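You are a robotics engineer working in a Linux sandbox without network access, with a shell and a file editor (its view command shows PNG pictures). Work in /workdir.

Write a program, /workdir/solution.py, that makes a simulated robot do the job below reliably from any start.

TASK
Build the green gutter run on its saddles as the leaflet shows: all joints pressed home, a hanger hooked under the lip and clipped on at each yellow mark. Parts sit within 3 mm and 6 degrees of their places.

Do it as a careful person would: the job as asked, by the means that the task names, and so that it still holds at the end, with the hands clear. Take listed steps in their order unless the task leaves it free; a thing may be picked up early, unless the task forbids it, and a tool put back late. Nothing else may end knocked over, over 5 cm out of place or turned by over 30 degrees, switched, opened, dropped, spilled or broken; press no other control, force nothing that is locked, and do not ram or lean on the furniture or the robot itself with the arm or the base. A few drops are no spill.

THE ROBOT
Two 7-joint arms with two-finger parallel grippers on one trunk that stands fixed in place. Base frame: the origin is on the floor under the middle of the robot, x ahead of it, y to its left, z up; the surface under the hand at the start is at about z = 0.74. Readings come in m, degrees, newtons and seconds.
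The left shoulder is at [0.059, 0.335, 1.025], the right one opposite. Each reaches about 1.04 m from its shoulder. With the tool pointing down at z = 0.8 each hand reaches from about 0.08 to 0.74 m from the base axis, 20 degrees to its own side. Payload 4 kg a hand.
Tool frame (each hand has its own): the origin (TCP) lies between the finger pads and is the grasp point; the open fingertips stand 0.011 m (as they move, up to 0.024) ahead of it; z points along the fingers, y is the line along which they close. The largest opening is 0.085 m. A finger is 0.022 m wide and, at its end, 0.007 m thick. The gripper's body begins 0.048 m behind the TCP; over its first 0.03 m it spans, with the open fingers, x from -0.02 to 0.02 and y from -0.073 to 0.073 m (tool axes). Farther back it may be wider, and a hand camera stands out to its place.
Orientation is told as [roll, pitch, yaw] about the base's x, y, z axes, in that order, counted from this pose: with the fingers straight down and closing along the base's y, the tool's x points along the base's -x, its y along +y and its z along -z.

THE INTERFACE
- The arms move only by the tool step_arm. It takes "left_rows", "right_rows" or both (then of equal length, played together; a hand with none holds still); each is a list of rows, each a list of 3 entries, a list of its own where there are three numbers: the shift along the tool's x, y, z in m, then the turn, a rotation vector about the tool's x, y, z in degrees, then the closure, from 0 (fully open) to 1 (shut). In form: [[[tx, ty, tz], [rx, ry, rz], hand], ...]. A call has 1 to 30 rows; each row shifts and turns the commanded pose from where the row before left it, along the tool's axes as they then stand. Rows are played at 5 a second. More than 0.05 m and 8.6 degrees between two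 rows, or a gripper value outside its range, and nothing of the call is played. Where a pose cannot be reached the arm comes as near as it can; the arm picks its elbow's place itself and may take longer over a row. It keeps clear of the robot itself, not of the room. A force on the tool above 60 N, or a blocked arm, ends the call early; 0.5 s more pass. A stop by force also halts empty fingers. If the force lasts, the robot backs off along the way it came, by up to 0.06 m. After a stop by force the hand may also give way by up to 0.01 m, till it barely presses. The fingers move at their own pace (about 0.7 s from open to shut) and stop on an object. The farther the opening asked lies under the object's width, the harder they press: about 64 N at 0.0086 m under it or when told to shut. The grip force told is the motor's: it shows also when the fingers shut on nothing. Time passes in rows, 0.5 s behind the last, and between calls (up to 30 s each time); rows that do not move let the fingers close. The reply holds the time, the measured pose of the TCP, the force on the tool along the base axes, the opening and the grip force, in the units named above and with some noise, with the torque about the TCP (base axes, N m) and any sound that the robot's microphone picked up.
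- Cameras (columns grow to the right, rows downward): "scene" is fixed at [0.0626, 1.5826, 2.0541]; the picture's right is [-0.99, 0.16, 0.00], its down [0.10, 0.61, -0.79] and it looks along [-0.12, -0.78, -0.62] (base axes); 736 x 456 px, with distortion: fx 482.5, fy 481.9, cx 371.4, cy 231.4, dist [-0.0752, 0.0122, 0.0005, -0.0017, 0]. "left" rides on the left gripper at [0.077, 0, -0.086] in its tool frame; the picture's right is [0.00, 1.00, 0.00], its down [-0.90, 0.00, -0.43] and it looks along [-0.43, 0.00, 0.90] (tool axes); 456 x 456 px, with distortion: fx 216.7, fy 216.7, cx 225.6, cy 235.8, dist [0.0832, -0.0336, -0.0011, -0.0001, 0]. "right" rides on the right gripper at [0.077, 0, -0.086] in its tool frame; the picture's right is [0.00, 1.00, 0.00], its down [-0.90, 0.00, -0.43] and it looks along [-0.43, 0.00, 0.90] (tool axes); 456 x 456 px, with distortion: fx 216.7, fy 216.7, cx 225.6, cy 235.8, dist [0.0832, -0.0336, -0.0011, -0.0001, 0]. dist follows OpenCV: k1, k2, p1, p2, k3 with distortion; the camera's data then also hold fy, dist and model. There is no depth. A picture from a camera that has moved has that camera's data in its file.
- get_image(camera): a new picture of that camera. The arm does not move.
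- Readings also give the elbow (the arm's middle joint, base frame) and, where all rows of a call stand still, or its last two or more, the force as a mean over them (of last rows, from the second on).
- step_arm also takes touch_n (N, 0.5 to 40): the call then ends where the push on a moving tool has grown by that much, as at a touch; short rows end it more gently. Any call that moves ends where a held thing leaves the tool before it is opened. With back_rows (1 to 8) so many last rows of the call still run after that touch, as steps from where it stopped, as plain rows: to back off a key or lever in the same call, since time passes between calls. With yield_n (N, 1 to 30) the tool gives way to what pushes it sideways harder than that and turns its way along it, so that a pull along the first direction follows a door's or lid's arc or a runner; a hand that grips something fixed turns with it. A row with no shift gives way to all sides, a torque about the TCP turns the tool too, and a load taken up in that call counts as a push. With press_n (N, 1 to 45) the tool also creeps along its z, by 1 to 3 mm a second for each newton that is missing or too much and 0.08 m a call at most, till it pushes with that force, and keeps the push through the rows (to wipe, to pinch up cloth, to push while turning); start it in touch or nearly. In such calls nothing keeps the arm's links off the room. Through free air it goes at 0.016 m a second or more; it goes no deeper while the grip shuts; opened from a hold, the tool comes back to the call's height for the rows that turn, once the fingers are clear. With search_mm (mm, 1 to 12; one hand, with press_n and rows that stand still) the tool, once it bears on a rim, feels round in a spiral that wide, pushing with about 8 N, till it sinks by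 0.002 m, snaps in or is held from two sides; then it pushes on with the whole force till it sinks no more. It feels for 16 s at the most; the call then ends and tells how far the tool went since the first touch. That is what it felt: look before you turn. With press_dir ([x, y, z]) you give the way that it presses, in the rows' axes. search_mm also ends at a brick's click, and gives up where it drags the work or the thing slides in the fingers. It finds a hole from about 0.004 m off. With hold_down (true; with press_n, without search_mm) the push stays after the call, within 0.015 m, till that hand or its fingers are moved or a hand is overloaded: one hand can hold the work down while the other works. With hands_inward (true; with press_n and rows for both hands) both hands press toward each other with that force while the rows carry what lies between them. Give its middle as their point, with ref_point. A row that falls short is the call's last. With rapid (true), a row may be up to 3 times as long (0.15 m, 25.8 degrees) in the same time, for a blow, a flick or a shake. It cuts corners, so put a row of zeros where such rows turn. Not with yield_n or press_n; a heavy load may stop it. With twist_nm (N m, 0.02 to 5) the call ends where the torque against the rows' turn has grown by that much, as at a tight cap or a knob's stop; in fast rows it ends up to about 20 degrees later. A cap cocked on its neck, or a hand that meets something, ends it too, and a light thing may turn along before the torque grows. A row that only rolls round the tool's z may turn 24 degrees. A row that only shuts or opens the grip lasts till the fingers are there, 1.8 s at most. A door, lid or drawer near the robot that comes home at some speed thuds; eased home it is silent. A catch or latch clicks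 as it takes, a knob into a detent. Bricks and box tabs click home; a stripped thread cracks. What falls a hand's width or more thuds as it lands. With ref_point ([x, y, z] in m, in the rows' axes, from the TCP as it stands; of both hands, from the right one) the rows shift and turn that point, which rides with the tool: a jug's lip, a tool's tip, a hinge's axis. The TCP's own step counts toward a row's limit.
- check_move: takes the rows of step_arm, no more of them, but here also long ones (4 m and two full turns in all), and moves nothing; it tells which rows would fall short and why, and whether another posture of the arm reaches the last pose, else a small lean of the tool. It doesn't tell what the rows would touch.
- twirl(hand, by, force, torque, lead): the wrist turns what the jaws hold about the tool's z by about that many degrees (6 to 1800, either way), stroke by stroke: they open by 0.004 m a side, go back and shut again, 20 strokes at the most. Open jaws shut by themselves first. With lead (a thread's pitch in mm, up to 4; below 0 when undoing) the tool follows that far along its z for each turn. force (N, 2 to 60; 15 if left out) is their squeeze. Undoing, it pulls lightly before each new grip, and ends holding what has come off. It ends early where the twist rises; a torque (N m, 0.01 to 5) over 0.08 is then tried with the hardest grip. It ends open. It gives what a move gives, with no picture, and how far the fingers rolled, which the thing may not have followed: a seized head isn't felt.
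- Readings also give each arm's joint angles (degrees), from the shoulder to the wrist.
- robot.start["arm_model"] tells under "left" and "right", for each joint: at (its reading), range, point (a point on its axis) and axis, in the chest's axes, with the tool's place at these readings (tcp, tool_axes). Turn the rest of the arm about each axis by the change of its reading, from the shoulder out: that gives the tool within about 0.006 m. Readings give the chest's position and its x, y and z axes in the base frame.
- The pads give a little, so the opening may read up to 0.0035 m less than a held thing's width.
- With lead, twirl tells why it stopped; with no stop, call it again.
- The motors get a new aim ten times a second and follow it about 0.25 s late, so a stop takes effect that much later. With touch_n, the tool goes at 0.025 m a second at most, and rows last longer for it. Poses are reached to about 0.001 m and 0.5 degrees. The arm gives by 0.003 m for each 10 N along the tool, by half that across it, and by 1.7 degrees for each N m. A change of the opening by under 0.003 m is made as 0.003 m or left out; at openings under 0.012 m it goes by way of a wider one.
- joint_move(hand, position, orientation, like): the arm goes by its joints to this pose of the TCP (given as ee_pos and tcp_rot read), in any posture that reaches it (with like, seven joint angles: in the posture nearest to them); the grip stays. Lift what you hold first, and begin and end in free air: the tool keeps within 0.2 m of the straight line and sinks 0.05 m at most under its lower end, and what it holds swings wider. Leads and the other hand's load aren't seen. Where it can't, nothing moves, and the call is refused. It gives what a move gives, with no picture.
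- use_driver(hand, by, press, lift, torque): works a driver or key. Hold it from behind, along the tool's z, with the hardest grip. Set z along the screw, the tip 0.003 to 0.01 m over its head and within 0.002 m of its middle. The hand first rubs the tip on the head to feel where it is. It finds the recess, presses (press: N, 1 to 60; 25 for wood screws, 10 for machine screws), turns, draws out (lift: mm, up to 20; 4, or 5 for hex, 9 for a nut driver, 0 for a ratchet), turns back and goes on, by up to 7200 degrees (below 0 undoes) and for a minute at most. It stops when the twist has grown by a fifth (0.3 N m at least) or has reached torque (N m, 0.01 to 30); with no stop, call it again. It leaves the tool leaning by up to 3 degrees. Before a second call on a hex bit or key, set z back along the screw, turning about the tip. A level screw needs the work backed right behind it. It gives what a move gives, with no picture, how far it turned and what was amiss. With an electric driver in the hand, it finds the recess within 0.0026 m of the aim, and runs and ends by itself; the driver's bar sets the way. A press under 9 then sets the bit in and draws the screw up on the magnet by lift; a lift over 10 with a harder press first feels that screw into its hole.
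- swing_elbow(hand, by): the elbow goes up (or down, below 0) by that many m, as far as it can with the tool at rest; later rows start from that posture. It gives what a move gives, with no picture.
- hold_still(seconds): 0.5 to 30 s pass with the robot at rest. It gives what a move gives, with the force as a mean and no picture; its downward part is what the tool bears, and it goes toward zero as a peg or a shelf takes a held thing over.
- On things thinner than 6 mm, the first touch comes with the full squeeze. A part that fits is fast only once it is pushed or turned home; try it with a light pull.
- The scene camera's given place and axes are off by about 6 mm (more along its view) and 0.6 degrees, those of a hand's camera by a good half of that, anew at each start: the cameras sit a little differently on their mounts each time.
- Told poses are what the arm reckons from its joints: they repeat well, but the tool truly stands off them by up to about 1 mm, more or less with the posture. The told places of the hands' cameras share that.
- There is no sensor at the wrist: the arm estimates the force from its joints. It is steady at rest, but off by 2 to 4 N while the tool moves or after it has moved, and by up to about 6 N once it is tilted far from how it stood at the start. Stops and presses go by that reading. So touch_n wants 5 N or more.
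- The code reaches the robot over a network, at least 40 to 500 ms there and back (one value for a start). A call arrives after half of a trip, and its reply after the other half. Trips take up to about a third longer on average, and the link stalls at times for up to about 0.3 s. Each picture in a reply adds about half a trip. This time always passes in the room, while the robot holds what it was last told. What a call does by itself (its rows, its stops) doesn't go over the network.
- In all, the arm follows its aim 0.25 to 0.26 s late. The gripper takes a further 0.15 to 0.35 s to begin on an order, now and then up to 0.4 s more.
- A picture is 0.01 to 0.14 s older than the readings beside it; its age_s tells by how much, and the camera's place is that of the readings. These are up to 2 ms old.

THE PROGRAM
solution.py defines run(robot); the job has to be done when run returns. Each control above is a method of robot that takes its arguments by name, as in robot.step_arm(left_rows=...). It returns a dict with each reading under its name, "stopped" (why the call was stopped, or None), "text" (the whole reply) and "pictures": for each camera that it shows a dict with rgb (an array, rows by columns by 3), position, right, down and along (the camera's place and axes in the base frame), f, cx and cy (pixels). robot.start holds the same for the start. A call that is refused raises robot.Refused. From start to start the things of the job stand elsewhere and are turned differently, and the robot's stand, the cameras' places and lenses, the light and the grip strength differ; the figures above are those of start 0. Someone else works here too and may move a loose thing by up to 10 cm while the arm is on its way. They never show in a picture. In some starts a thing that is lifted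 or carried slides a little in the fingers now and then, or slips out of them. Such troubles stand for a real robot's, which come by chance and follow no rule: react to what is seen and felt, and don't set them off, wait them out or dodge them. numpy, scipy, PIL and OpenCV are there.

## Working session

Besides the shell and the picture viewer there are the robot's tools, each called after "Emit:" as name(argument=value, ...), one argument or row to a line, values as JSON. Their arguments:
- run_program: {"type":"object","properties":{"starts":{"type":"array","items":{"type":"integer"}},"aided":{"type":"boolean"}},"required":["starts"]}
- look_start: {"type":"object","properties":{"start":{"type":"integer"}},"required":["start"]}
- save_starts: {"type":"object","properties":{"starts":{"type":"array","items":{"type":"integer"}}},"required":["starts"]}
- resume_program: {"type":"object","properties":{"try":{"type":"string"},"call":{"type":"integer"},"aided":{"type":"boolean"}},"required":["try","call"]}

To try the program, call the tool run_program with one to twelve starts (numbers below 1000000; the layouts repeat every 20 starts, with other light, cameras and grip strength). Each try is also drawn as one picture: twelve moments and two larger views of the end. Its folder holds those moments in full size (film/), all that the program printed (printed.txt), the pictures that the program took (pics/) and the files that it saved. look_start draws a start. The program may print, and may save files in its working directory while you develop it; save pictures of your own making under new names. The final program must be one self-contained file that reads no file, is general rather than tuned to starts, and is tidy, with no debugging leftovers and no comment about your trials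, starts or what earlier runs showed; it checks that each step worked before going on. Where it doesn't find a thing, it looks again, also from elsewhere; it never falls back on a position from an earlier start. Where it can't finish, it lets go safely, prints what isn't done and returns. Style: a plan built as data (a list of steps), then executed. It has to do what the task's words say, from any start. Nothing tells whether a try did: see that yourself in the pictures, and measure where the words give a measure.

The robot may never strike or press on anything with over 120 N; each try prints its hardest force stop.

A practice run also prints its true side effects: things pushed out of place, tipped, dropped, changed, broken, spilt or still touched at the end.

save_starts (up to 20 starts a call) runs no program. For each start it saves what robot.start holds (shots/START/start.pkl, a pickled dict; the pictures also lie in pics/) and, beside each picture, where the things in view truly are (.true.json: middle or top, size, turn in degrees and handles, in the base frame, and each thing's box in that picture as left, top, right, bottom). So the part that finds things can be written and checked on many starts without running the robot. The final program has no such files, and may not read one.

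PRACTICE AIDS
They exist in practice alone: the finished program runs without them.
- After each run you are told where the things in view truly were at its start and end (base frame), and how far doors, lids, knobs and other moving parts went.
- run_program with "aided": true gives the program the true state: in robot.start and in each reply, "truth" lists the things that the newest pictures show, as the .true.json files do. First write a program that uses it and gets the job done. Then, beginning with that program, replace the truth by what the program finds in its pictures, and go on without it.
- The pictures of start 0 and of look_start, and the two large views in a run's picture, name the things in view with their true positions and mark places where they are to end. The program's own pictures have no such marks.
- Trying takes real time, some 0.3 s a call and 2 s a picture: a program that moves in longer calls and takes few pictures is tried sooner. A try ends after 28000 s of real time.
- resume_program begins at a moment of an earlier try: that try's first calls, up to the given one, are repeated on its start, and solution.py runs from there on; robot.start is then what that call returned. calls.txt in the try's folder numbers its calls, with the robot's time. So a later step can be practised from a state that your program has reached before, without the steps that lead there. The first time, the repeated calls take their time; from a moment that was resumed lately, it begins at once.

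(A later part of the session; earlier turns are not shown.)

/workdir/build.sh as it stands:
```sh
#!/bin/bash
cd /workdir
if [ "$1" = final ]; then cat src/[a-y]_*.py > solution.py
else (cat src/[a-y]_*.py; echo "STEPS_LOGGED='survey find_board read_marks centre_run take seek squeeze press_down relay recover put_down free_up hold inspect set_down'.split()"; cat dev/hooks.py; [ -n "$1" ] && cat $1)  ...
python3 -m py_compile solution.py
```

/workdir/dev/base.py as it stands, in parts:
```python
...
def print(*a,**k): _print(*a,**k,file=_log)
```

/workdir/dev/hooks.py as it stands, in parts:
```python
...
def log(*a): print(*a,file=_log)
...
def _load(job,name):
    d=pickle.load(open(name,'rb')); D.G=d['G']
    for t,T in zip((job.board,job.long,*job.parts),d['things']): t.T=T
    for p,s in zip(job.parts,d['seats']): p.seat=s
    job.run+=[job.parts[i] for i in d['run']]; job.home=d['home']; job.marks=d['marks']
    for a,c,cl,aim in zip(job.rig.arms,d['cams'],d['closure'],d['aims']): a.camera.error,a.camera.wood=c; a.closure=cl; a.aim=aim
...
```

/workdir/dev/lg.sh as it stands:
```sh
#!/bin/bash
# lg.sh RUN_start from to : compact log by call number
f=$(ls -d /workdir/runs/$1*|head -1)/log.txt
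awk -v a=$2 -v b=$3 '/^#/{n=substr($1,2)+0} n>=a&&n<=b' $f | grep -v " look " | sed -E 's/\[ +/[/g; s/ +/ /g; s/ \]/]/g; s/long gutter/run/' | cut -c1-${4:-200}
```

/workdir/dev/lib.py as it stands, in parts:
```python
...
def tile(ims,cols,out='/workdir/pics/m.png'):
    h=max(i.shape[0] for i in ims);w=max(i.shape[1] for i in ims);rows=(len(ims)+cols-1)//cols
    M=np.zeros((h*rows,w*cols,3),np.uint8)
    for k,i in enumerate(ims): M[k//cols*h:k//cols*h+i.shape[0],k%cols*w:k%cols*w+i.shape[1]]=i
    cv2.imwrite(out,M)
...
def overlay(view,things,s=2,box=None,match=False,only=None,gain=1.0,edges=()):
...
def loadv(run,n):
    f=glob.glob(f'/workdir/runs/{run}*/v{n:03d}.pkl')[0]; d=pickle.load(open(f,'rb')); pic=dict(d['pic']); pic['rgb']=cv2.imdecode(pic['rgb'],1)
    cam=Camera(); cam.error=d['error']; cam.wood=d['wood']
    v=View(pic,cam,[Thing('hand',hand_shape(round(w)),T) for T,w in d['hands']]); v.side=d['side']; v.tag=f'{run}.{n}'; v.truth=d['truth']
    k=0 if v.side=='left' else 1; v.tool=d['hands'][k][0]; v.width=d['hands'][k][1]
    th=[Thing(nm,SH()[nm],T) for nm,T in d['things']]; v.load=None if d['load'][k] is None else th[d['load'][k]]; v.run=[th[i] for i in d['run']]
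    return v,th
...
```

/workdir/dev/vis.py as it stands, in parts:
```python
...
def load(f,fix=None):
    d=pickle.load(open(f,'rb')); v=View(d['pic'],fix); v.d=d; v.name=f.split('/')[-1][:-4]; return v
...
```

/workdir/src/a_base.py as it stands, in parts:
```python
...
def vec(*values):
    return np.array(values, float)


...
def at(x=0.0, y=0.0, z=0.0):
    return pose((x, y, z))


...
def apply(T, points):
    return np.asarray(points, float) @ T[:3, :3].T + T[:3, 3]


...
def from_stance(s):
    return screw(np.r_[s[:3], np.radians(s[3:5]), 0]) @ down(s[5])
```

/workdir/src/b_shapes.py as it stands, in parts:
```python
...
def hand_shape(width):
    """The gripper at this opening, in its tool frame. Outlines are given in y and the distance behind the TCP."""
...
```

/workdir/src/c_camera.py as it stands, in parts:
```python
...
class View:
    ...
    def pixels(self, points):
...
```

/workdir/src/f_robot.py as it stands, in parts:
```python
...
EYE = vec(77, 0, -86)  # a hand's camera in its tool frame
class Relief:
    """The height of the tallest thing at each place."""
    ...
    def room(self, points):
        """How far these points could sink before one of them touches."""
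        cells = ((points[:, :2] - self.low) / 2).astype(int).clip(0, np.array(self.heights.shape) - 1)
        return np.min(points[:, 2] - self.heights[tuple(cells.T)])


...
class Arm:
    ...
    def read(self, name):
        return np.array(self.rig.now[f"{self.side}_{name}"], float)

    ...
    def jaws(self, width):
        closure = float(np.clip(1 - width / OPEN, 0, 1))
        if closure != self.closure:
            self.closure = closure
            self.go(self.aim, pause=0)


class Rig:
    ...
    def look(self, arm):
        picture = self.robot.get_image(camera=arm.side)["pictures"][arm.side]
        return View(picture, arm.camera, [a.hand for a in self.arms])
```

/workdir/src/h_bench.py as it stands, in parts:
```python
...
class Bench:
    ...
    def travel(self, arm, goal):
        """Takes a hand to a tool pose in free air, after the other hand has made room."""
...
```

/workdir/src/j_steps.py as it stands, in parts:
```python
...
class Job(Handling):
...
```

View /workdir/runs/051_start24/film.png

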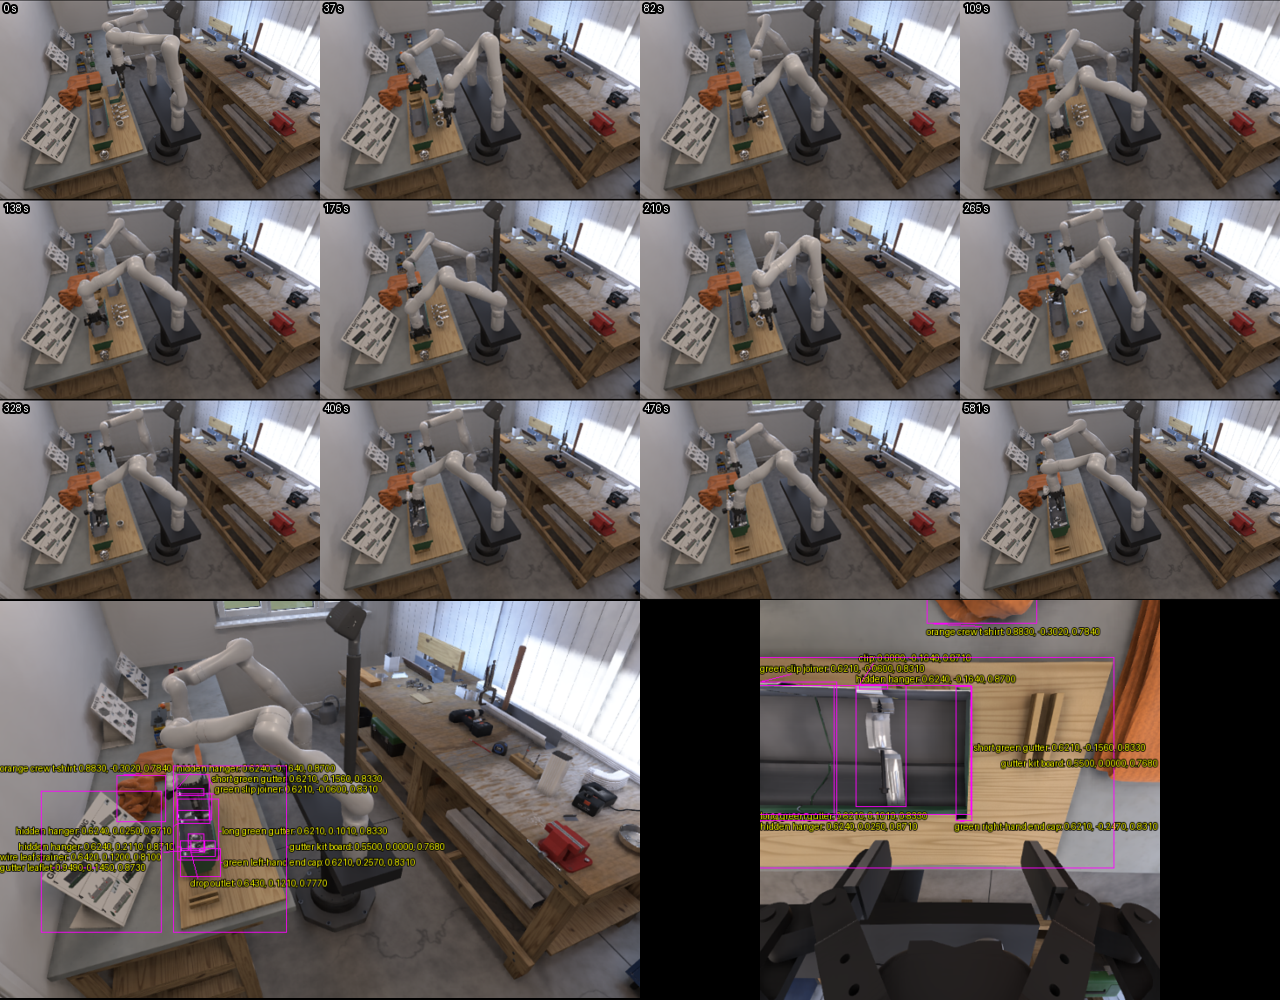

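```bash
cd /workdir && ls runs/051_start24 runs/051_start24/film | grep -v "^v[0-9]" | tr '\n' ' '; grep -n "===\|marks\|!!!" runs/051_start24/log.txt | cut -c1-150; dev/lg.sh 051_start24 126 160 170
```

```text
runs/051_start24: calls.txt film film.png log.txt pics printed.txt s023.pkl s052.pkl s091.pkl s093.pkl s122.pkl s152.pkl s183.pkl s218.pkl s244.pkl s275.pkl s305.pkl solution.py  runs/051_start24/film: 00_0s.png 01_37s.png 02_82s.png 03_109s.png 04_138s.png 05_175s.png 06_210s.png 07_265s.png 08_328s.png 09_406s.png 10_476s.png 11_581s.png 1:=== find the board and the parts (state 0)
40:marks [-74.9 114.8] level 750.8106582546548 [array([ 3.4, -2.2, -4.5, -0. , -0. ,  0. ]), array([ 0.8, -1.3, -3.5, -0. ,  0. , -0. ])]
41:=== press the joiner onto the long gutter (state 23)
78:=== press the short gutter into the joiner (state 52)
126:=== find the yellow marks (state 91)
127:--- read_marks [] real 233
131:marks [-264.3  -74.9  114.8] level 750.8106582546548 [array([ 3.4, -2.2, -4.5, -0. , -0. ,  0. ]), array([ 0.8, -1.3, -3.5, -0. ,  0. , -0. ])]
132:=== hook and clip on hanger 1 (state 93)
176:=== hook and clip on hanger 2 (state 122)
221:=== hook and clip on hanger 3 (state 152)
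269:=== press the outlet into its hole (state 183)
319:=== set the strainer into the outlet (state 218)
360:=== press on the left cap (state 244)
398:=== press on the right cap (state 275)
436:=== set the run in its place on the saddles (state 305)
#126 [256] L[-169.3 -159.5 35.4][-0.1 -15.1 179.9] F[-1 0 0] w40.0 d0.5 
#127 [257] L[-169.3 -159.7 33.1][0. -15.1 180.4] F[-1 0 0] w40.0 d0.5 
#128 [259] L[-157.7 -160.1 -7.2][-0.1 -15.1 179.9] F[-2 -1 1] w40.0 d0.5 
#129 [261] L[-157.8 -160.1 -7.2][-0.1 -15.1 179.9] F[-2 -1 1] w22.0 d0.5 
#131 [266] L[15.4 -76.2 161.4][0.2 -44.7 180.1] F[-1 0 -1] w22.0 d0.9 
 follow 0.84 [0.6 -0.2 -0.1] hanger [15.8 -76.2 150.2] [0.1 -29.7 0.1] err[0.8 -0.2 -1.8] y-90.0 t30
 fit 0.70 n160 run [1.7 1.3 43.6] [0. 0. 0.3] moved[-0.1 1.9 0.] err[0.7 1.3 -1.4] y-90.0 t0
#133 [267] L[16. -74.4 161.1][0. -45.1 180.2] F[-2 0 -2] w22.0 d1.1 
#134 [268] L[15.2 -73. 161.4][0.5 -45.2 180.5] F[-1 -2 -1] w22.0 d0.6 
#135 [270] L[9.2 -72.6 115.7][0.6 -45.3 180.6] F[0 0 1] w22.0 d1.1 
 follow 0.83 [0.3 -0.2 -0.1] hanger [9.5 -72.6 104.2] [0.2 -30.2 0.6] err[0.5 0.4 -1.8] y-89.0 t31
 fit 0.51 n51 run [2.2 0.5 43.6] [0. 0. 0.3] moved[0.4 -0.8 -0.] err[1.2 0.5 -1.4] y-90.0 t0
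#137 [271] L[10.2 -74.9 115.4][0.1 -45.2 180.] F[1 1 1] w22.0 d0.6 
#138 [273] L[10.4 -74.9 115.6][0.2 -45.1 180.8] F[0 1 -1] w22.0 d0.7 
#139 [274] L[-5.4 -74.4 116.7][0.2 -45.1 180.6] F[2 0 2] w22.0 d0.6 
 follow 0.84 [-0.6 0.2 0.1] hanger [-4.9 -74.4 105.8] [-0.3 -30.1 0.7] err[0.1 -0.4 -1.2] y-89.0 t30
 fit 0.65 n84 run [2.1 0.6 43.6] [0. 0. 0.2] moved[-0.1 0.1 0.] err[1.1 0.6 -1.4] y-90.0 t1
#141 [277] L[-1.3 -74.5 105.3][0. -30. 180.5] F[1 0 2] w22.0 d0.3 
 follow 0.89 [0.5 0. -0.] hanger [-3.6 -74.6 94.2] [-0.3 -15. 0.5] err[0.4 -0.6 -1.8] y-89.0 t15
 fit 0.57 n141 run [0.5 0.7 43.6] [0. 0. 0.1] moved[-1.6 0.1 -0.] err[1.5 0.7 -2.4] y-90.0 t2
#143 [281] L[8.6 -75.4 90.9][-0.5 -15. 180.] F[-1 -1 9] w22.0 d2.4 
--- press_down ['left', 30, 5] real 335
#144 [282] L[8.8 -75.4 90.8][-0.5 -14.7 180.] F[-2 0 11] w22.0 d6.5 
#145 [283] L[8.9 -75.6 90.5][-0.6 -14.6 180.] F[-4 1 18] w22.0 d11.1 
#146 [284] L[9. -75.6 90.2][-0.7 -14.6 180.] F[-4 0 22] w22.0 d15.8 
#147 [285] L[9. -76. 89.5][-0.7 -14.9 180.1] F[-7 2 29] w22.0 d20.1 
#148 [286] L[9.2 -76.3 89.3][-0.7 -15.3 180.1] F[-10 3 36] w22.0 d24.9 
#149 [288] L[9. -76.4 89.7][-1. -15.2 180.1] F[2 -1 3] w22.0 d0.5 
 follow 0.91 [-0.9 0.3 -0.] hanger [4.2 -76.6 80.4] [-1. -0.1 -0.1] err[0.2 -0.6 -1.6] y-90.0 t1
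 fit 0.38 n132 run [2.1 0.1 43.6] [0. 0. -0.] moved[1.5 -0.6 -0.] err[1.1 0.1 -1.4] y-90.0 t0
#151 [290] L[9. -76.4 89.7][-0.9 -15.2 180.2] F[1 -1 2] w40.0 d0.5 
#152 [292] L[-9.2 -75.6 156.9][-1. -15.2 180.1] F[0 0 1] w40.0 d0.5 
=== hook and clip on hanger 3 (state 152)
--- put_hanger [2] real 352
--- take [] real 352
#153 [294] L[-9.1 -75.6 156.8][-1. -15.2 180.1] F[0 0 1] w85.2 d0.6 
#154 [296] L[-170.4 -85.3 36.][0.1 -15.2 180.1] F[0 1 3] w85.2 d0.9 
 fit 0.74 n194 hanger [-162.4 -85.3 -16.5] [-0.1 -0.1 -0.1] moved[-0.3 -0.2 0.] err[0.6 -0.3 -1.5] y-90.0 t1
#156 [298] L[-170.2 -85.5 36.2][0. -15.2 180.1] F[0 1 3] w39.6 d0.3 
#157 [299] L[-168.2 -85.4 33.8][0. -15.2 180.1] F[-1 0 2] w39.6 d1.0 
#158 [300] L[-169.2 -85.6 33.7][-0.6 -15.1 179.6] F[-1 2 2] w39.6 d0.4 
#159 [303] L[-159.2 -85.2 -7.5][-0.5 -15. 179.6] F[0 1 2] w39.6 d1.1 
#160 [304] L[-159.1 -85.2 -7.2][-0.5 -15.1 179.6] F[-1 0 2] w22.0 d1.0 
```

```bash
cd /workdir && cat > dev/hang.py <<'E'
import pickle,glob,sys,numpy as np
for run in sys.argv[1:]:
  last={}; G=None; print(run)
  for f in sorted(glob.glob(f'/workdir/runs/{run}*/v*.pkl'),key=lambda f:int(f.split('/v')[-1][:-4])):
    T=pickle.load(open(f,'rb'))['truth'] or []
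    g=[t for t in T if 'long' in t['name']]
    if not g: continue
    G=np.array(g[0]['centre'])*1000-(0,0,45); out=''
    for t in T:
        c=(np.array(t.get('centre',(0,0,0)))*1000-G).round().astype(int)
        if t['name'] in('hidden hanger','clip') and 75<c[2]<90 and c[0]>-5:
            key=(t['name'],round(c[1]/190+0.4)); val=(*c.tolist(),t.get('yaw'),t.get('tilt')) if t['name']!='clip' else tuple(v for k,v in t.items() if 'ang' in k or 'turn' in k or k=='joint')
            if key not in last or (t['name']!='clip' and abs(val[1]-last[key][1])>=2) or (t['name']=='clip' and val!=last[key]): last[key]=val; out+=f' {key}{val}'
    if out: print(f.split('/')[-1],G.round(),out)
E
python3 dev/hang.py 051_start24 051_start22 | cut -c1-250; python3 - <<'E'
import pickle,glob
T=pickle.load(open(sorted(glob.glob('/workdir/runs/051_start24/v*.pkl'))[-2],'rb'))['truth']
for t in T:
    if 'clip' in t['name'] or 'hanger' in t['name']: print(t)
E
```

```text
051_start24
v120.pkl [621. 100. 788.]  ('hidden hanger', -1)(4, -265, 82, -90.0, 0) ('clip', -1)()
v150.pkl [621. 100. 788.]  ('hidden hanger', 0)(3, -76, 82, -90.0, 1) ('clip', 0)()
v181.pkl [622. 100. 788.]  ('hidden hanger', 1)(2, 113, 82, -90.0, 0) ('clip', 1)()
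v277.pkl [623.  97. 788.]  ('hidden hanger', 1)(3, 110, 82, -90.0, 1)
051_start22
v124.pkl [672.  52. 788.]  ('hidden hanger', -1)(3, -264, 82, -90.0, 0) ('clip', -1)()
v154.pkl [673.  53. 788.]  ('hidden hanger', 0)(3, -73, 82, -90.0, 0) ('clip', 0)()
v191.pkl [673.  53. 788.]  ('hidden hanger', 1)(3, 113, 82, -90.0, 0) ('clip', 1)()
{'name': 'hidden hanger', 'centre': [0.624, -0.164, 0.87], 'size': [0.022, 0.126, 0.042], 'yaw': -90.0, 'tilt': 0, 'foot_top_z': [0.849, 0.892]}
{'name': 'hidden hanger', 'centre': [0.624, 0.211, 0.871], 'size': [0.022, 0.126, 0.042], 'yaw': -90.0, 'tilt': 1, 'foot_top_z': [0.849, 0.893]}
{'name': 'hidden hanger', 'centre': [0.624, 0.025, 0.871], 'size': [0.022, 0.126, 0.042], 'yaw': -90.0, 'tilt': 1, 'foot_top_z': [0.849, 0.893]}
{'name': 'clip', 'centre': [0.688, 0.211, 0.872], 'moves': 'turns', 'axis': [0.0, -1.0, 0.0], 'pivot': [0.687, 0.211, 0.88], 'now': -3.9, 'shut_open': [-6.0, 25.0]}
{'name': 'clip', 'centre': [0.688, 0.025, 0.872], 'moves': 'turns', 'axis': [0.0, -1.0, 0.0], 'pivot': [0.687, 0.025, 0.88], 'now': -3.9, 'shut_open': [-6.0, 25.0]}
```

```bash
cd /workdir && dev/lg.sh 051_start24 161 183 170 | grep -v "^---"; dev/lg.sh 051_start24 252 305 190| grep -v "^---"
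```

```text
#162 [310] L[15.9 115.1 158.9][-0.4 -45. 179.8] F[-1 0 2] w22.0 d2.1 
 follow 0.82 [2.6 -0.4 -0.1] hanger [17.3 115. 146.6] [-0.2 -30. -0.2] err[0.3 0. -0.4] y-90.0 t30
 fit 0.79 n104 run [1.6 -0.7 43.6] [0. 0. -0.1] moved[-0.5 -0.8 -0.] err[0.6 -0.7 -1.4] y-90.0 t0
#164 [312] L[13.9 113.6 162.6][-0.4 -44.9 179.8] F[1 0 0] w22.0 d0.6 
 follow 0.83 [0.2 0.1 0.] hanger [15.4 113.5 150.] [-0.2 -29.9 -0.2] err[0.4 -0.5 -1.] y-90.0 t30
 fit 0.81 n111 run [1.8 -0.9 43.6] [0. 0. -0.1] moved[0.2 -0.2 -0.] err[0.8 -0.9 -1.4] y-90.0 t0
#166 [313] L[14.1 114.8 162.1][0.4 -45.1 180.1] F[0 -1 1] w22.0 d1.1 
#167 [314] L[14.1 114.2 163.5][-0. -45. 179.8] F[0 0 2] w22.0 d0.8 
#168 [316] L[8.1 113.8 117.3][-0.1 -44.8 179.9] F[1 1 0] w22.0 d0.6 
 follow 0.82 [0.2 0.4 0.1] hanger [9.9 113.8 104.5] [-0. -29.9 -0.1] err[0.9 -0.2 -1.5] y-90.0 t30
 fit 0.83 n79 run [2.1 -0.7 43.6] [0. 0. -0.1] moved[0.3 0.2 0.] err[1.1 -0.7 -1.4] y-90.0 t0
#170 [318] L[8.2 113.8 117.3][-0. -44.8 180.] F[1 1 0] w22.0 d0.5 
#171 [319] L[-7.1 114.5 117.7][-0. -44.9 180.] F[0 0 3] w22.0 d0.7 
 follow 0.82 [-0.6 -0. -0.] hanger [-5.3 114.5 105.6] [-0. -30. 0.] err[0.7 -0.5 -0.4] y-90.0 t30
 fit 0.83 n103 run [1.5 -0.6 43.6] [0. 0. -0.1] moved[-0.6 0. 0.] err[1.5 -0.6 -1.4] y-90.0 t1
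#173 [323] L[-2.9 115.1 106.4][-0.3 -30.2 180.] F[-2 -1 0] w22.0 d1.1 
 follow 0.84 [-0.5 0.2 -0.1] hanger [-4. 115. 94.7] [-0.3 -15.2 0.] err[-0. 0. -0.3] y-90.0 t15
 fit 0.60 n171 run [0.4 -0.5 43.6] [0. 0. 0.1] moved[-1.1 0.1 0.] err[1.4 -0.5 -2.4] y-90.0 t2
#175 [326] L[8.8 113.8 93.3][-0.3 -14.9 180.] F[-2 -1 9] w22.0 d2.9 
#176 [327] L[8.9 113.8 93.1][-0.2 -14.8 180.] F[-3 0 14] w22.0 d7.7 
#177 [328] L[8.9 113.9 92.7][-0.2 -15. 180.] F[-6 1 22] w22.0 d12.3 
#178 [329] L[9. 113.7 91.9][-0.2 -15.2 180.] F[-8 1 27] w22.0 d16.5 
#179 [330] L[9.1 113.5 91.5][-0.2 -15.8 180.] F[-9 2 35] w22.0 d21.1 
#180 [332] L[9. 113.4 91.8][-0.1 -15.7 180.] F[0 0 5] w22.0 d0.3 
 follow 0.87 [-0.6 -0. -0.] hanger [5. 113.4 81.3] [-0.1 -0.7 -0.] err[1. 0.4 -0.7] y-90.0 t0
 fit 0.74 n148 run [3.3 -0.4 43.6] [0. 0. -0.2] moved[2.9 0.2 0.] err[1.3 -0.4 -1.4] y-90.0 t0
#182 [334] L[9. 113.3 90.6][-0.1 -15.7 180.] F[0 -1 2] w40.0 d0.9 
#183 [335] L[-10.2 113.7 159.][-0.2 -15.8 179.9] F[0 0 0] w40.0 d1.1 
=== press the outlet into its hole (state 183)
#252 [434] L[17.4 272.5 37.8][-0.8 -20.4 180.7] F[0 2 1] w2.4 d0.3 
#253 [436] R[-189.5 -550.8 248.9][0.2 -0.3 180.4] F[1 -1 3] w85.2 d0.5 
#254 [440] R[8.6 -381. 118.7][0. -0. 89.9] F[1 -1 2] w85.2 d0.8 
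 fit 0.82 n96 run [2.6 -0.7 43.6] [0. 0. -0.1] moved[-0.2 -0.8 0.] err[0.6 -0.7 -1.4] y-90.0 t0
#256 [443] R[8.7 -381. 24.4][0. -0. 89.9] F[1 -1 3] w85.2 d0.7 
#257 [445] R[8.6 -380.9 -5.9][-0. -0.1 89.9] F[1 -1 2] w85.2 d0.5 
#258 [446] R[9.1 -372.1 -6.][-0. -0.1 89.9] F[1 0 1] w85.2 d0.3 
#259 [448] L[18.3 184.3 67.6][-0.1 -20.8 180.2] F[-1 2 -1] w2.4 d1.0 
 fit 0.45 n58 run [3.2 -0.9 43.6] [0. 0. -0.2] moved[0.6 -0.2 0.] err[1.2 -0.9 -1.4] y-90.0 t0
#261 [450] L[18.3 184.5 66.8][-0.2 -20.3 179.7] F[-2 1 0] w2.4 d0.4 
#262 [452] L[17.9 162.4 66.2][-0.1 -20.3 179.7] F[3 2 1] w2.4 d0.9 
#263 [454] L[18.2 161.4 70.6][0.3 -20.4 179.6] F[2 1 -2] w2.4 d1.4 
#264 [455] L[18.1 159.2 71.3][0.3 -20.4 179.7] F[1 2 -1] w2.4 d1.6 R[9.1 -369.6 -6.][0.1 -0.1 90.] F[-1 -3 2] w85.2 d0.8 
#265 [457] L[18.5 159. 71.][0.4 -20.4 179.7] F[1 7 0] w2.4 d5.3 R[9.1 -369.4 -6.][0.2 -0.1 90.2] F[0 -7 2] w85.2 d4.6 
#266 [458] L[18.4 158.7 70.9][0.6 -20.4 179.8] F[2 13 0] w2.4 d9.0 R[9.2 -369.2 -6.1][0.3 -0.1 90.5] F[-1 -11 2] w85.2 d8.4 
#267 [460] L[18.5 158.4 71.2][0.9 -20.4 179.9] F[1 17 0] w2.4 d12.2 R[9.3 -369.2 -6.1][0.4 -0.1 90.5] F[-1 -15 3] w85.2 d12.0 
#268 [461] L[18.8 158.2 70.8][1.2 -20.3 179.9] F[-1 20 1] w2.4 d15.7 R[9.5 -369.1 -6.][0.6 -0.1 90.5] F[-2 -20 4] w85.2 d15.5 
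#269 [463] L[18.7 157.9 70.5][1.5 -20.3 180.] F[0 23 0] w2.8 d19.0 R[9.6 -368.9 -6.1][0.7 -0.1 90.5] F[-2 -24 3] w85.2 d19.0 
#270 [464] L[18.7 157.3 70.9][1.2 -20.2 180.2] F[-1 27 2] w2.8 d22.4 R[9.7 -368.7 -6.1][0.8 -0.1 90.4] F[-2 -28 4] w85.2 d22.8 heard: snap
#271 [466] L[18.6 157.4 70.][0.9 -20.1 179.9] F[1 2 -1] w2.4 d0.9 R[10. -369.2 -5.6][0.7 -0.3 90.6] F[0 -4 0] w85.2 d0.8 
#272 [467] L[18.4 157.8 69.1][0.8 -20.2 179.9] F[2 2 1] w2.4 d0.6 
#273 [469] L[17.5 159.2 68.3][1.5 -20.1 180.1] F[1 2 1] w19.6 d2.3 
#274 [470] R[9.7 -378.4 -5.6][0.6 -0.3 90.5] F[-2 0 1] w85.2 d0.6 
#275 [472] L[18.4 157.4 137.6][1.5 -20.2 180.] F[1 0 0] w20.0 d0.4 R[9.7 -378.6 138.7][0.7 -0.1 90.5] F[0 -2 0] w85.2 d1.4 
=== press on the right cap (state 275)
#276 [476] R[-46.4 -515.8 97.2][30.2 -0. 179.8] F[1 0 0] w85.2 d1.3 
 fit 0.69 n86 right cap [3.3 -464. 9.9] [-0.8 -0.1 0.7] moved[0.6 0.8 0.] err[1.3 1. -2.1] y0.0 t90
#278 [479] R[3.4 -468.3 79.4][-0.7 -20.1 180.9] F[0 1 1] w85.2 d0.9 
#279 [481] R[3.7 -468.5 79.6][-0.6 -20.1 180.9] F[0 1 1] w20.0 d0.4 
#280 [482] R[3.7 -469.7 76.5][-0.6 -20.1 180.9] F[0 0 1] w20.0 d0.7 
#281 [483] R[4.1 -468.6 76.6][-0.2 -20.3 180.8] F[-1 0 1] w20.0 d0.5 
#282 [486] R[18.5 -468.7 37.4][-0.2 -20.3 180.8] F[2 -1 1] w20.0 d0.8 
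#283 [487] R[18.4 -469.5 37.4][-0.4 -20.3 180.7] F[2 -2 1] w2.4 d0.3 
#284 [489] L[18.2 157.1 137.6][1.5 -20.1 180.] F[2 1 2] w85.2 d0.4 
#285 [491] L[18.1 160.1 119.3][-0. 0.1 180.] F[0 1 3] w85.2 d0.5 
 fit 0.21 n279 run [2.7 -4.8 43.6] [0. 0. -0.1] moved[-0.5 -3.8 0.] err[-0.3 -1.8 -1.4] y-90.0 t0
#287 [493] L[18.1 160. 119.6][-0. 0.1 180.] F[0 1 3] w20.4 d0.3 
#288 [494] L[17.8 160. 123.1][0. 0.1 179.5] F[1 1 1] w20.4 d0.5 
#289 [497] L[18.3 160.5 74.6][-0.1 0. 179.8] F[1 0 2] w20.4 d0.4 
#290 [498] L[18.3 160. 74.9][-0.1 -0.1 179.8] F[1 -1 2] w2.4 d0.3 
#291 [500] R[16.4 -377.1 68.2][0.1 -20.5 179.8] F[0 1 -1] w2.4 d1.4 
 fit 0.51 n54 run [3.3 -1.6 43.6] [0. 0. -0.2] moved[0.1 -0.6 -0.] err[1.3 -0.6 -1.4] y-90.0 t0
#293 [502] R[16.3 -378.6 66.4][-0.1 -19.8 179.9] F[0 2 -1] w2.4 d0.7 
#294 [503] R[16.9 -379.3 67.5][0.1 -20.5 179.8] F[1 1 -1] w2.4 d0.9 
#295 [505] R[16.7 -357.3 67.9][0.2 -20.5 179.9] F[0 0 2] w2.4 d1.1 
#296 [507] R[16.5 -356.5 71.3][0.1 -20.4 179.8] F[0 0 -1] w2.4 d1.2 
#297 [508] L[18.3 160.1 74.7][-0.1 -0.1 179.9] F[0 5 0] w2.4 d3.2 R[16.8 -355.6 71.4][-0.3 -20.3 179.8] F[-2 -5 -2] w2.4 d3.4 
#298 [510] L[18.4 160. 74.7][0. 0. 179.9] F[-1 7 0] w2.4 d6.1 R[16.6 -355.6 71.2][-0.4 -20.3 179.6] F[-2 -7 -2] w2.4 d6.4 
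#299 [511] L[18.4 159.9 74.6][0.2 0. 180.] F[-1 12 0] w2.4 d10.0 R[16.2 -355.2 71.][-0.7 -20.3 179.5] F[-2 -12 -1] w2.4 d10.0 
#300 [513] L[18.4 159.6 74.6][0.3 0. 180.2] F[-2 15 1] w2.4 d13.3 R[17.3 -354.2 70.9][-0.8 -20.3 179.5] F[-2 -16 -3] w2.4 d12.6 heard: snap
#301 [514] L[18.3 159.8 74.6][-0. 0. 180.] F[-1 1 0] w2.4 d0.2 R[17.8 -354.6 71.][-0.5 -20.3 179.7] F[-2 -2 -2] w2.4 d0.6 
#302 [515] R[17.9 -354.8 69.1][-0.3 -20.3 179.7] F[-2 -3 -1] w2.4 d0.9 
#303 [517] R[17.7 -354.3 69.5][-0.8 -20.3 179.5] F[-1 -1 0] w20.0 d0.7 
#304 [518] L[18.4 160.6 74.9][0.1 0. 180.5] F[0 -1 -1] w20.0 d1.0 
#305 [520] L[18.5 159.8 138.1][0.1 -0.1 180.5] F[1 2 -2] w20.0 d0.6 R[17.2 -355.2 137.7][-0.8 -20.3 179.5] F[1 -2 1] w20.0 d1.0 
=== set the run in its place on the saddles (state 305)
```

```bash
cd /workdir && cat > dev/t8.py <<'E'
exec(open('/workdir/dev/lib.py').read())
ims=[]
for n in (120,150,181):
    v,th=loadv('051_start24',n); ims.append(overlay(v,[],2.4,(130,90,330,380),gain=1.2))
tile(ims,3)
E
python3 dev/t8.py
```

```text
(no output)
```

View /workdir/pics/m.png

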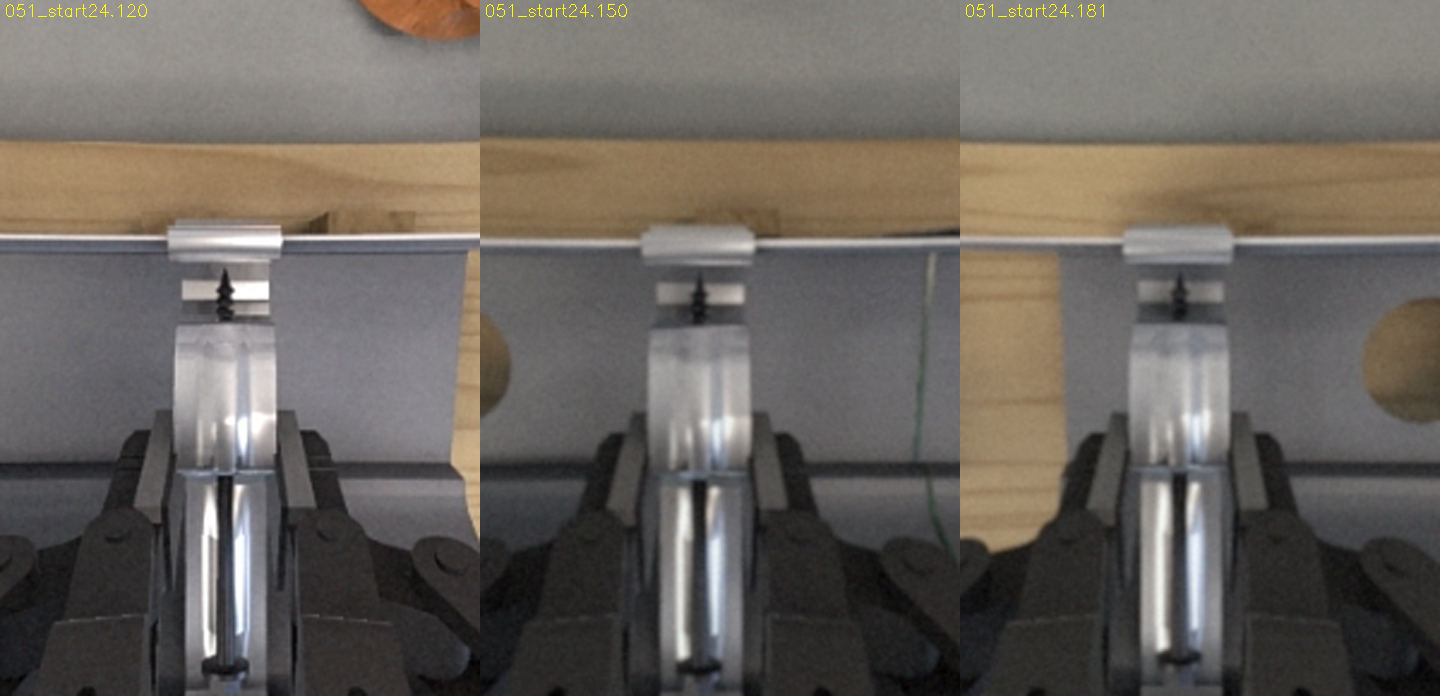

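```bash
cd /workdir && sed -i "s/tuple(v for k,v in t.items() if 'ang' in k or 'turn' in k or k=='joint')/(t['now'],int(c[0]),int(c[2]))/; s/val!=last\[key\]): last/val[0]!=last[key][0]): last/" dev/hang.py && python3 dev/hang.py 051_start24 049_start21 049_start22 049_start26 048_start21 | cut -c1-250; grep -h -o "'name': 'clip'[^}]*" runs/04[234]*/printed.txt runs/04[234]*/log.txt 2>/dev/null | tail -5; grep -i clip runs/04[234]*/log.txt | tail -8 | cut -c1-250
```

```text
051_start24
v120.pkl [621. 100. 788.]  ('hidden hanger', -1)(4, -265, 82, -90.0, 0) ('clip', -1)(-1.9, 68, 83)
v150.pkl [621. 100. 788.]  ('hidden hanger', 0)(3, -76, 82, -90.0, 1) ('clip', 0)(-2.8, 66, 82)
v181.pkl [622. 100. 788.]  ('hidden hanger', 1)(2, 113, 82, -90.0, 0) ('clip', 1)(-2.8, 66, 82)
v194.pkl [622. 100. 788.]  ('clip', 0)(-3.8, 66, 83) ('clip', 1)(-3.2, 66, 82)
v229.pkl [622. 100. 788.]  ('clip', 1)(-3.5, 67, 83) ('clip', 0)(-3.9, 66, 84)
v260.pkl [622. 100. 788.]  ('clip', 1)(-3.9, 67, 84)
v277.pkl [623.  97. 788.]  ('hidden hanger', 1)(3, 110, 82, -90.0, 1) ('clip', 1)(-3.7, 66, 83)
v286.pkl [623.  97. 788.]  ('clip', 1)(-3.8, 66, 84)
v292.pkl [622.  99. 788.]  ('clip', 1)(-3.9, 67, 84)
v321.pkl [623.  98. 788.]  ('clip', 1)(-2.7, 67, 84)
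v340.pkl [621. 101. 788.]  ('clip', 1)(-3.9, 67, 84)
049_start21
v123.pkl [573. 200. 788.]  ('hidden hanger', -1)(2, -265, 83, -90.0, 1) ('clip', -1)(-2.1, 66, 84)
v128.pkl [573. 200. 788.]  ('clip', -1)(-2.2, 66, 84)
v152.pkl [573. 200. 788.]  ('hidden hanger', 0)(3, -76, 82, -90.0, 0) ('clip', 0)(-3.0, 66, 82) ('clip', -1)(-2.1, 67, 84)
v185.pkl [573. 200. 788.]  ('hidden hanger', 1)(3, 115, 82, -90.0, 0) ('clip', 1)(-3.0, 66, 82)
v198.pkl [573. 200. 788.]  ('clip', 1)(-3.2, 66, 82) ('clip', 0)(-3.7, 66, 83)
v230.pkl [573. 200. 788.]  ('clip', 1)(-3.6, 66, 83) ('clip', 0)(-3.9, 66, 84)
v273.pkl [573. 200. 788.]  ('clip', 1)(-3.9, 67, 84)
049_start22
v126.pkl [673.  51. 788.]  ('hidden hanger', -1)(2, -263, 82, -90.0, 0) ('clip', -1)(-1.9, 66, 83)
v156.pkl [673.  52. 788.]  ('hidden hanger', 0)(3, -73, 82, -90.0, 0) ('clip', 0)(-3.0, 66, 82)
v161.pkl [673.  52. 788.]  ('clip', 0)(-3.1, 66, 82)
v175.pkl [673.  52. 788.]  ('clip', 0)(-3.2, 66, 82)
v177.pkl [671.  52. 788.]  ('clip', 0)(-3.3, 67, 83)
v185.pkl [673.  53. 788.]  ('hidden hanger', 1)(3, 113, 82, -90.0, 0) ('clip', 1)(-2.8, 66, 82) ('clip', 0)(-3.6, 66, 83)
v197.pkl [673.  53. 788.]  ('clip', 1)(-3.2, 66, 82)
049_start26
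v119.pkl [573.  98. 788.]  ('hidden hanger', -1)(2, -264, 82, -90.0, 0) ('clip', -1)(-1.7, 66, 83)
v161.pkl [573.  99. 788.]  ('hidden hanger', 0)(3, -77, 82, -90.0, 1) ('clip', 0)(-3.1, 66, 82)
v166.pkl [573.  99. 788.]  ('clip', 0)(-3.2, 66, 82)
v174.pkl [573.  99. 788.]  ('clip', 0)(-3.3, 66, 82)
v186.pkl [571.  99. 789.]  ('clip', 0)(-3.4, 67, 82)
v193.pkl [573.  99. 788.]  ('hidden hanger', 1)(3, 113, 82, -90.0, 0) ('clip', 1)(-3.1, 66, 82) ('clip', 0)(-3.7, 66, 83)
v205.pkl [573.  99. 788.]  ('clip', 1)(-3.3, 66, 82) ('clip', 0)(-3.8, 66, 83)
048_start21
v126.pkl [573. 198. 788.]  ('hidden hanger', -1)(3, -264, 82, -90.0, 0)
v153.pkl [573. 197. 788.]  ('hidden hanger', 0)(3, -76, 82, -90.0, 0) ('clip', 0)(-3.1, 66, 82) ('clip', -1)(-1.3, 67, 82)
v160.pkl [573. 197. 788.]  ('clip', 0)(-3.2, 66, 82)
v178.pkl [572. 198. 788.]  ('hidden hanger', 1)(4, 115, 82, -90.0, 0) ('clip', 0)(-3.6, 66, 83)
v188.pkl [572. 198. 788.]  ('clip', 1)(-3.2, 67, 82)
v212.pkl [573. 198. 788.]  ('clip', 0)(-3.8, 66, 83) ('clip', 1)(-3.5, 66, 83)
v249.pkl [573. 198. 788.]  ('clip', 1)(-3.9, 67, 84) ('clip', 0)(-3.9, 66, 84)
runs/042_start7/log.txt:     hanger [  6. -78.  83.] heel [-52.2 -78.   67. ] tilt 1 gutter [ 3. -4. 45.] 0 clip None []
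runs/042_start7/log.txt:     hanger [  6. -78.  82.] heel [-52.2 -78.   66. ] tilt 1 gutter [ 3. -4. 45.] 0 clip None []
runs/042_start7/log.txt:     hanger [  6. -78.  82.] heel [-52.5 -78.   67. ] tilt 0 gutter [ 3. -4. 45.] 0 clip None []
runs/042_start7/log.txt:     hanger [  5. -79.  82.] heel [-53.5 -79.   67. ] tilt 0 gutter [ 3. -5. 45.] 0 clip None []
runs/043_start7/log.txt:     hanger [ 10. 110. 105.] heel [-33.2 110.   62.8] tilt 30 gutter [ 3. -5. 45.] 0 clip -6.0 []
runs/043_start7/log.txt:     hanger [  6. 109.  82.] heel [-52.5 109.   67. ] tilt 0 gutter [ 3. -5. 45.] 0 clip -3.7 []
runs/043_start7/log.txt:     hanger [  6. 110.  81.] heel [-52.5 110.   66. ] tilt 0 gutter [ 3. -5. 45.] 0 clip -4.4 []
runs/043_start7/log.txt:     hanger [  5. 109.  82.] heel [-53.5 109.   67. ] tilt 0 gutter [ 3. -5. 45.] 0 clip -3.1 []
```

```bash
cd /workdir && cat > dev/x1.py <<'E'
def run(robot):
    job=Job(robot); _load(job,'/workdir/runs/051_start24/s244.pkl')
    L,R=job.rig.arms
    def peek(a,eye,lean,yaw):
        a.jaws(0)
        T=job.long.T@from_stance(np.r_[eye,lean,yaw])@at(*-EYE)
        log('room',Relief(job.things).room(apply(T,hand_shape(0).cloud)))
        job.travel(a,T); job.rig.look(a)
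    peek(L,(78,190,100),(-58,0),270)
    peek(L,(-30,195,105),(-58,0),270)
    peek(L,(100,-15,108),(-55,0),270)
    peek(R,(100,-325,108),(55,0),90)
    peek(R,(-30,-335,140),(45,0),90)
E
./build.sh dev/x1.py; grep -n "^ *24[345]" runs/051_start24/calls.txt | cut -c1-100
```

```text
243:243 419.4 s step_arm
244:244 419.6 s get_image
245:245 421.3 s step_arm
```

Emit:
resume_program(
  try="051_start24",
  call=244,
  aided=true,
)

```text
start 24: the program ran to its end; ended at 450 s after 13 calls; force stops 0; side effects: none; picture: runs/052_start24/film.png
truly, at the start (base frame, m): long green gutter middle [0.62, 0.1, 0.833], turned -90.0 degrees; hidden hanger middle [0.457, 0.09, 0.773], turned -90.0 degrees; hidden hanger middle [0.457, 0.015, 0.773], turned -90.0 degrees; hidden hanger middle [0.457, -0.06, 0.773], turned -90.0 degrees; wire leaf strainer middle [0.628, 0.438, 0.789], turned 115.0 degrees; green slip joiner middle [0.457, -0.156, 0.799], turned 0.0 degrees; short green gutter middle [0.457, -0.33, 0.797], turned 0.0 degrees; green left-hand end cap middle [0.622, 0.368, 0.8], turned -180.0 degrees; green right-hand end cap middle [0.622, -0.365, 0.8], turned 0.0 degrees; drop outlet middle [0.481, 0.173, 0.768], turned 11.0 degrees; gutter kit board middle [0.55, 0.0, 0.768], turned -90.0 degrees
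truly, at the end (base frame, m): long green gutter middle [0.622, 0.1, 0.833], turned -90.0 degrees; hidden hanger middle [0.624, -0.165, 0.87], turned -90.0 degrees; hidden hanger middle [0.625, 0.213, 0.87], turned -90.0 degrees; hidden hanger middle [0.625, 0.024, 0.871], turned -90.0 degrees; wire leaf strainer middle [0.642, 0.119, 0.81], turned 142.0 degrees; green slip joiner middle [0.622, -0.061, 0.831], turned 0.0 degrees; short green gutter middle [0.621, -0.158, 0.833], turned 0.0 degrees; green left-hand end cap middle [0.622, 0.367, 0.8], turned -180.0 degrees; green right-hand end cap middle [0.622, -0.365, 0.8], turned 0.0 degrees; drop outlet middle [0.644, 0.12, 0.777], turned 9.0 degrees; clip middle [0.688, -0.165, 0.871], turned to -1.9 degrees (shut -6.0, open 25.0); clip middle [0.688, 0.023, 0.872], turned to -3.9 degrees (shut -6.0, open 25.0); gutter kit board middle [0.55, 0.0, 0.768], turned -90.0 degrees; orange crew t-shirt middle [0.883, -0.302, 0.784], its own corners (two of the hem, then the upper outer ends) [[0.977, -0.294, 0.743], [0.873, -0.321, 0.742], [0.964, -0.173, 0.752], [0.952, -0.362, 0.741]], the middle of its top edge [0.773, -0.27, 0.744], 12% lying open
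truly, parts that move: clip turns from -6 (shut) to 25 (open) degrees: -3.5 at the start, -3.5 to -3.5 on the way, -3.5 at the end; clip turns from -6 (shut) to 25 (open) degrees: -3.9 at the start, -3.9 to -3.9 on the way, -3.9 at the end; clip turns from -6 (shut) to 25 (open) degrees: -1.9 at the start, -1.9 to -1.9 on the way, -1.9 at the end; clip turns from -6 (shut) to 25 (open) degrees: -1.9 at the start, -1.9 to -1.9 on the way, -1.9 at the end
```

```bash
cd /workdir && grep -v look runs/052_start24/log.txt | cut -c1-120 | head -20; cat > dev/t8.py <<'E'
exec(open('/workdir/dev/lib.py').read())
ims=[]
fs=sorted(glob.glob('runs/052*/v*.pkl'))
for f,(y,x) in zip(fs,((115,62),(115,-55),(-75,62),(-264,62),(-264,-55))):
    v,th=loadv('052',int(f[-7:-4])); uv=v.pixels(vec(622+x,100+y,788+78)); r=55
    ims.append(overlay(v,[],4,tuple(np.r_[uv-r,uv+r].clip(0,456).astype(int)),gain=1.4)[::-1,::-1].copy())
tile(ims,3)
E
python3 dev/t8.py
```

```text
#1 [422] L[ -1.3  19.3 108.5][ -0.  -19.9 179.7] F[ 1  0 -1] w0.0 d0.5  
room 21.078479371437084
#2 [428] L[ 80.3  77.1 118.6][-58.    0.3 269.7] F[2 2 2] w0.0 d0.9  
room 20.80388398385344
#4 [430] L[-28.   81.3 123.8][-58.    0.2 269.8] F[ 2 -1  2] w0.0 d0.4  
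room 36.34385862605711
#6 [434] L[ 102.4 -129.7  120.7][-55.    0.1 269.9] F[1 0 2] w0.0 d0.7  
#8 [435] R[-189.6 -550.7  248.8][  0.2  -0.3 180.4] F[-1  1 -1] w0.0 d0.4  
room 36.34388534463517
#9 [441] L[-191.6  350.2  247.7][ -0.    0.1 180.2] F[ 0  2 -1] w0.0 d2.0  
#10 [447] R[ 100.9 -210.4  120.5][55.1 -0.2 89.8] F[ 0  0 -3] w0.0 d0.6  
room 40.97920305925163
#12 [449] R[ -28.3 -220.1  132.6][44.7 -0.  90. ] F[-1  1 -2] w0.0 d0.6  
```

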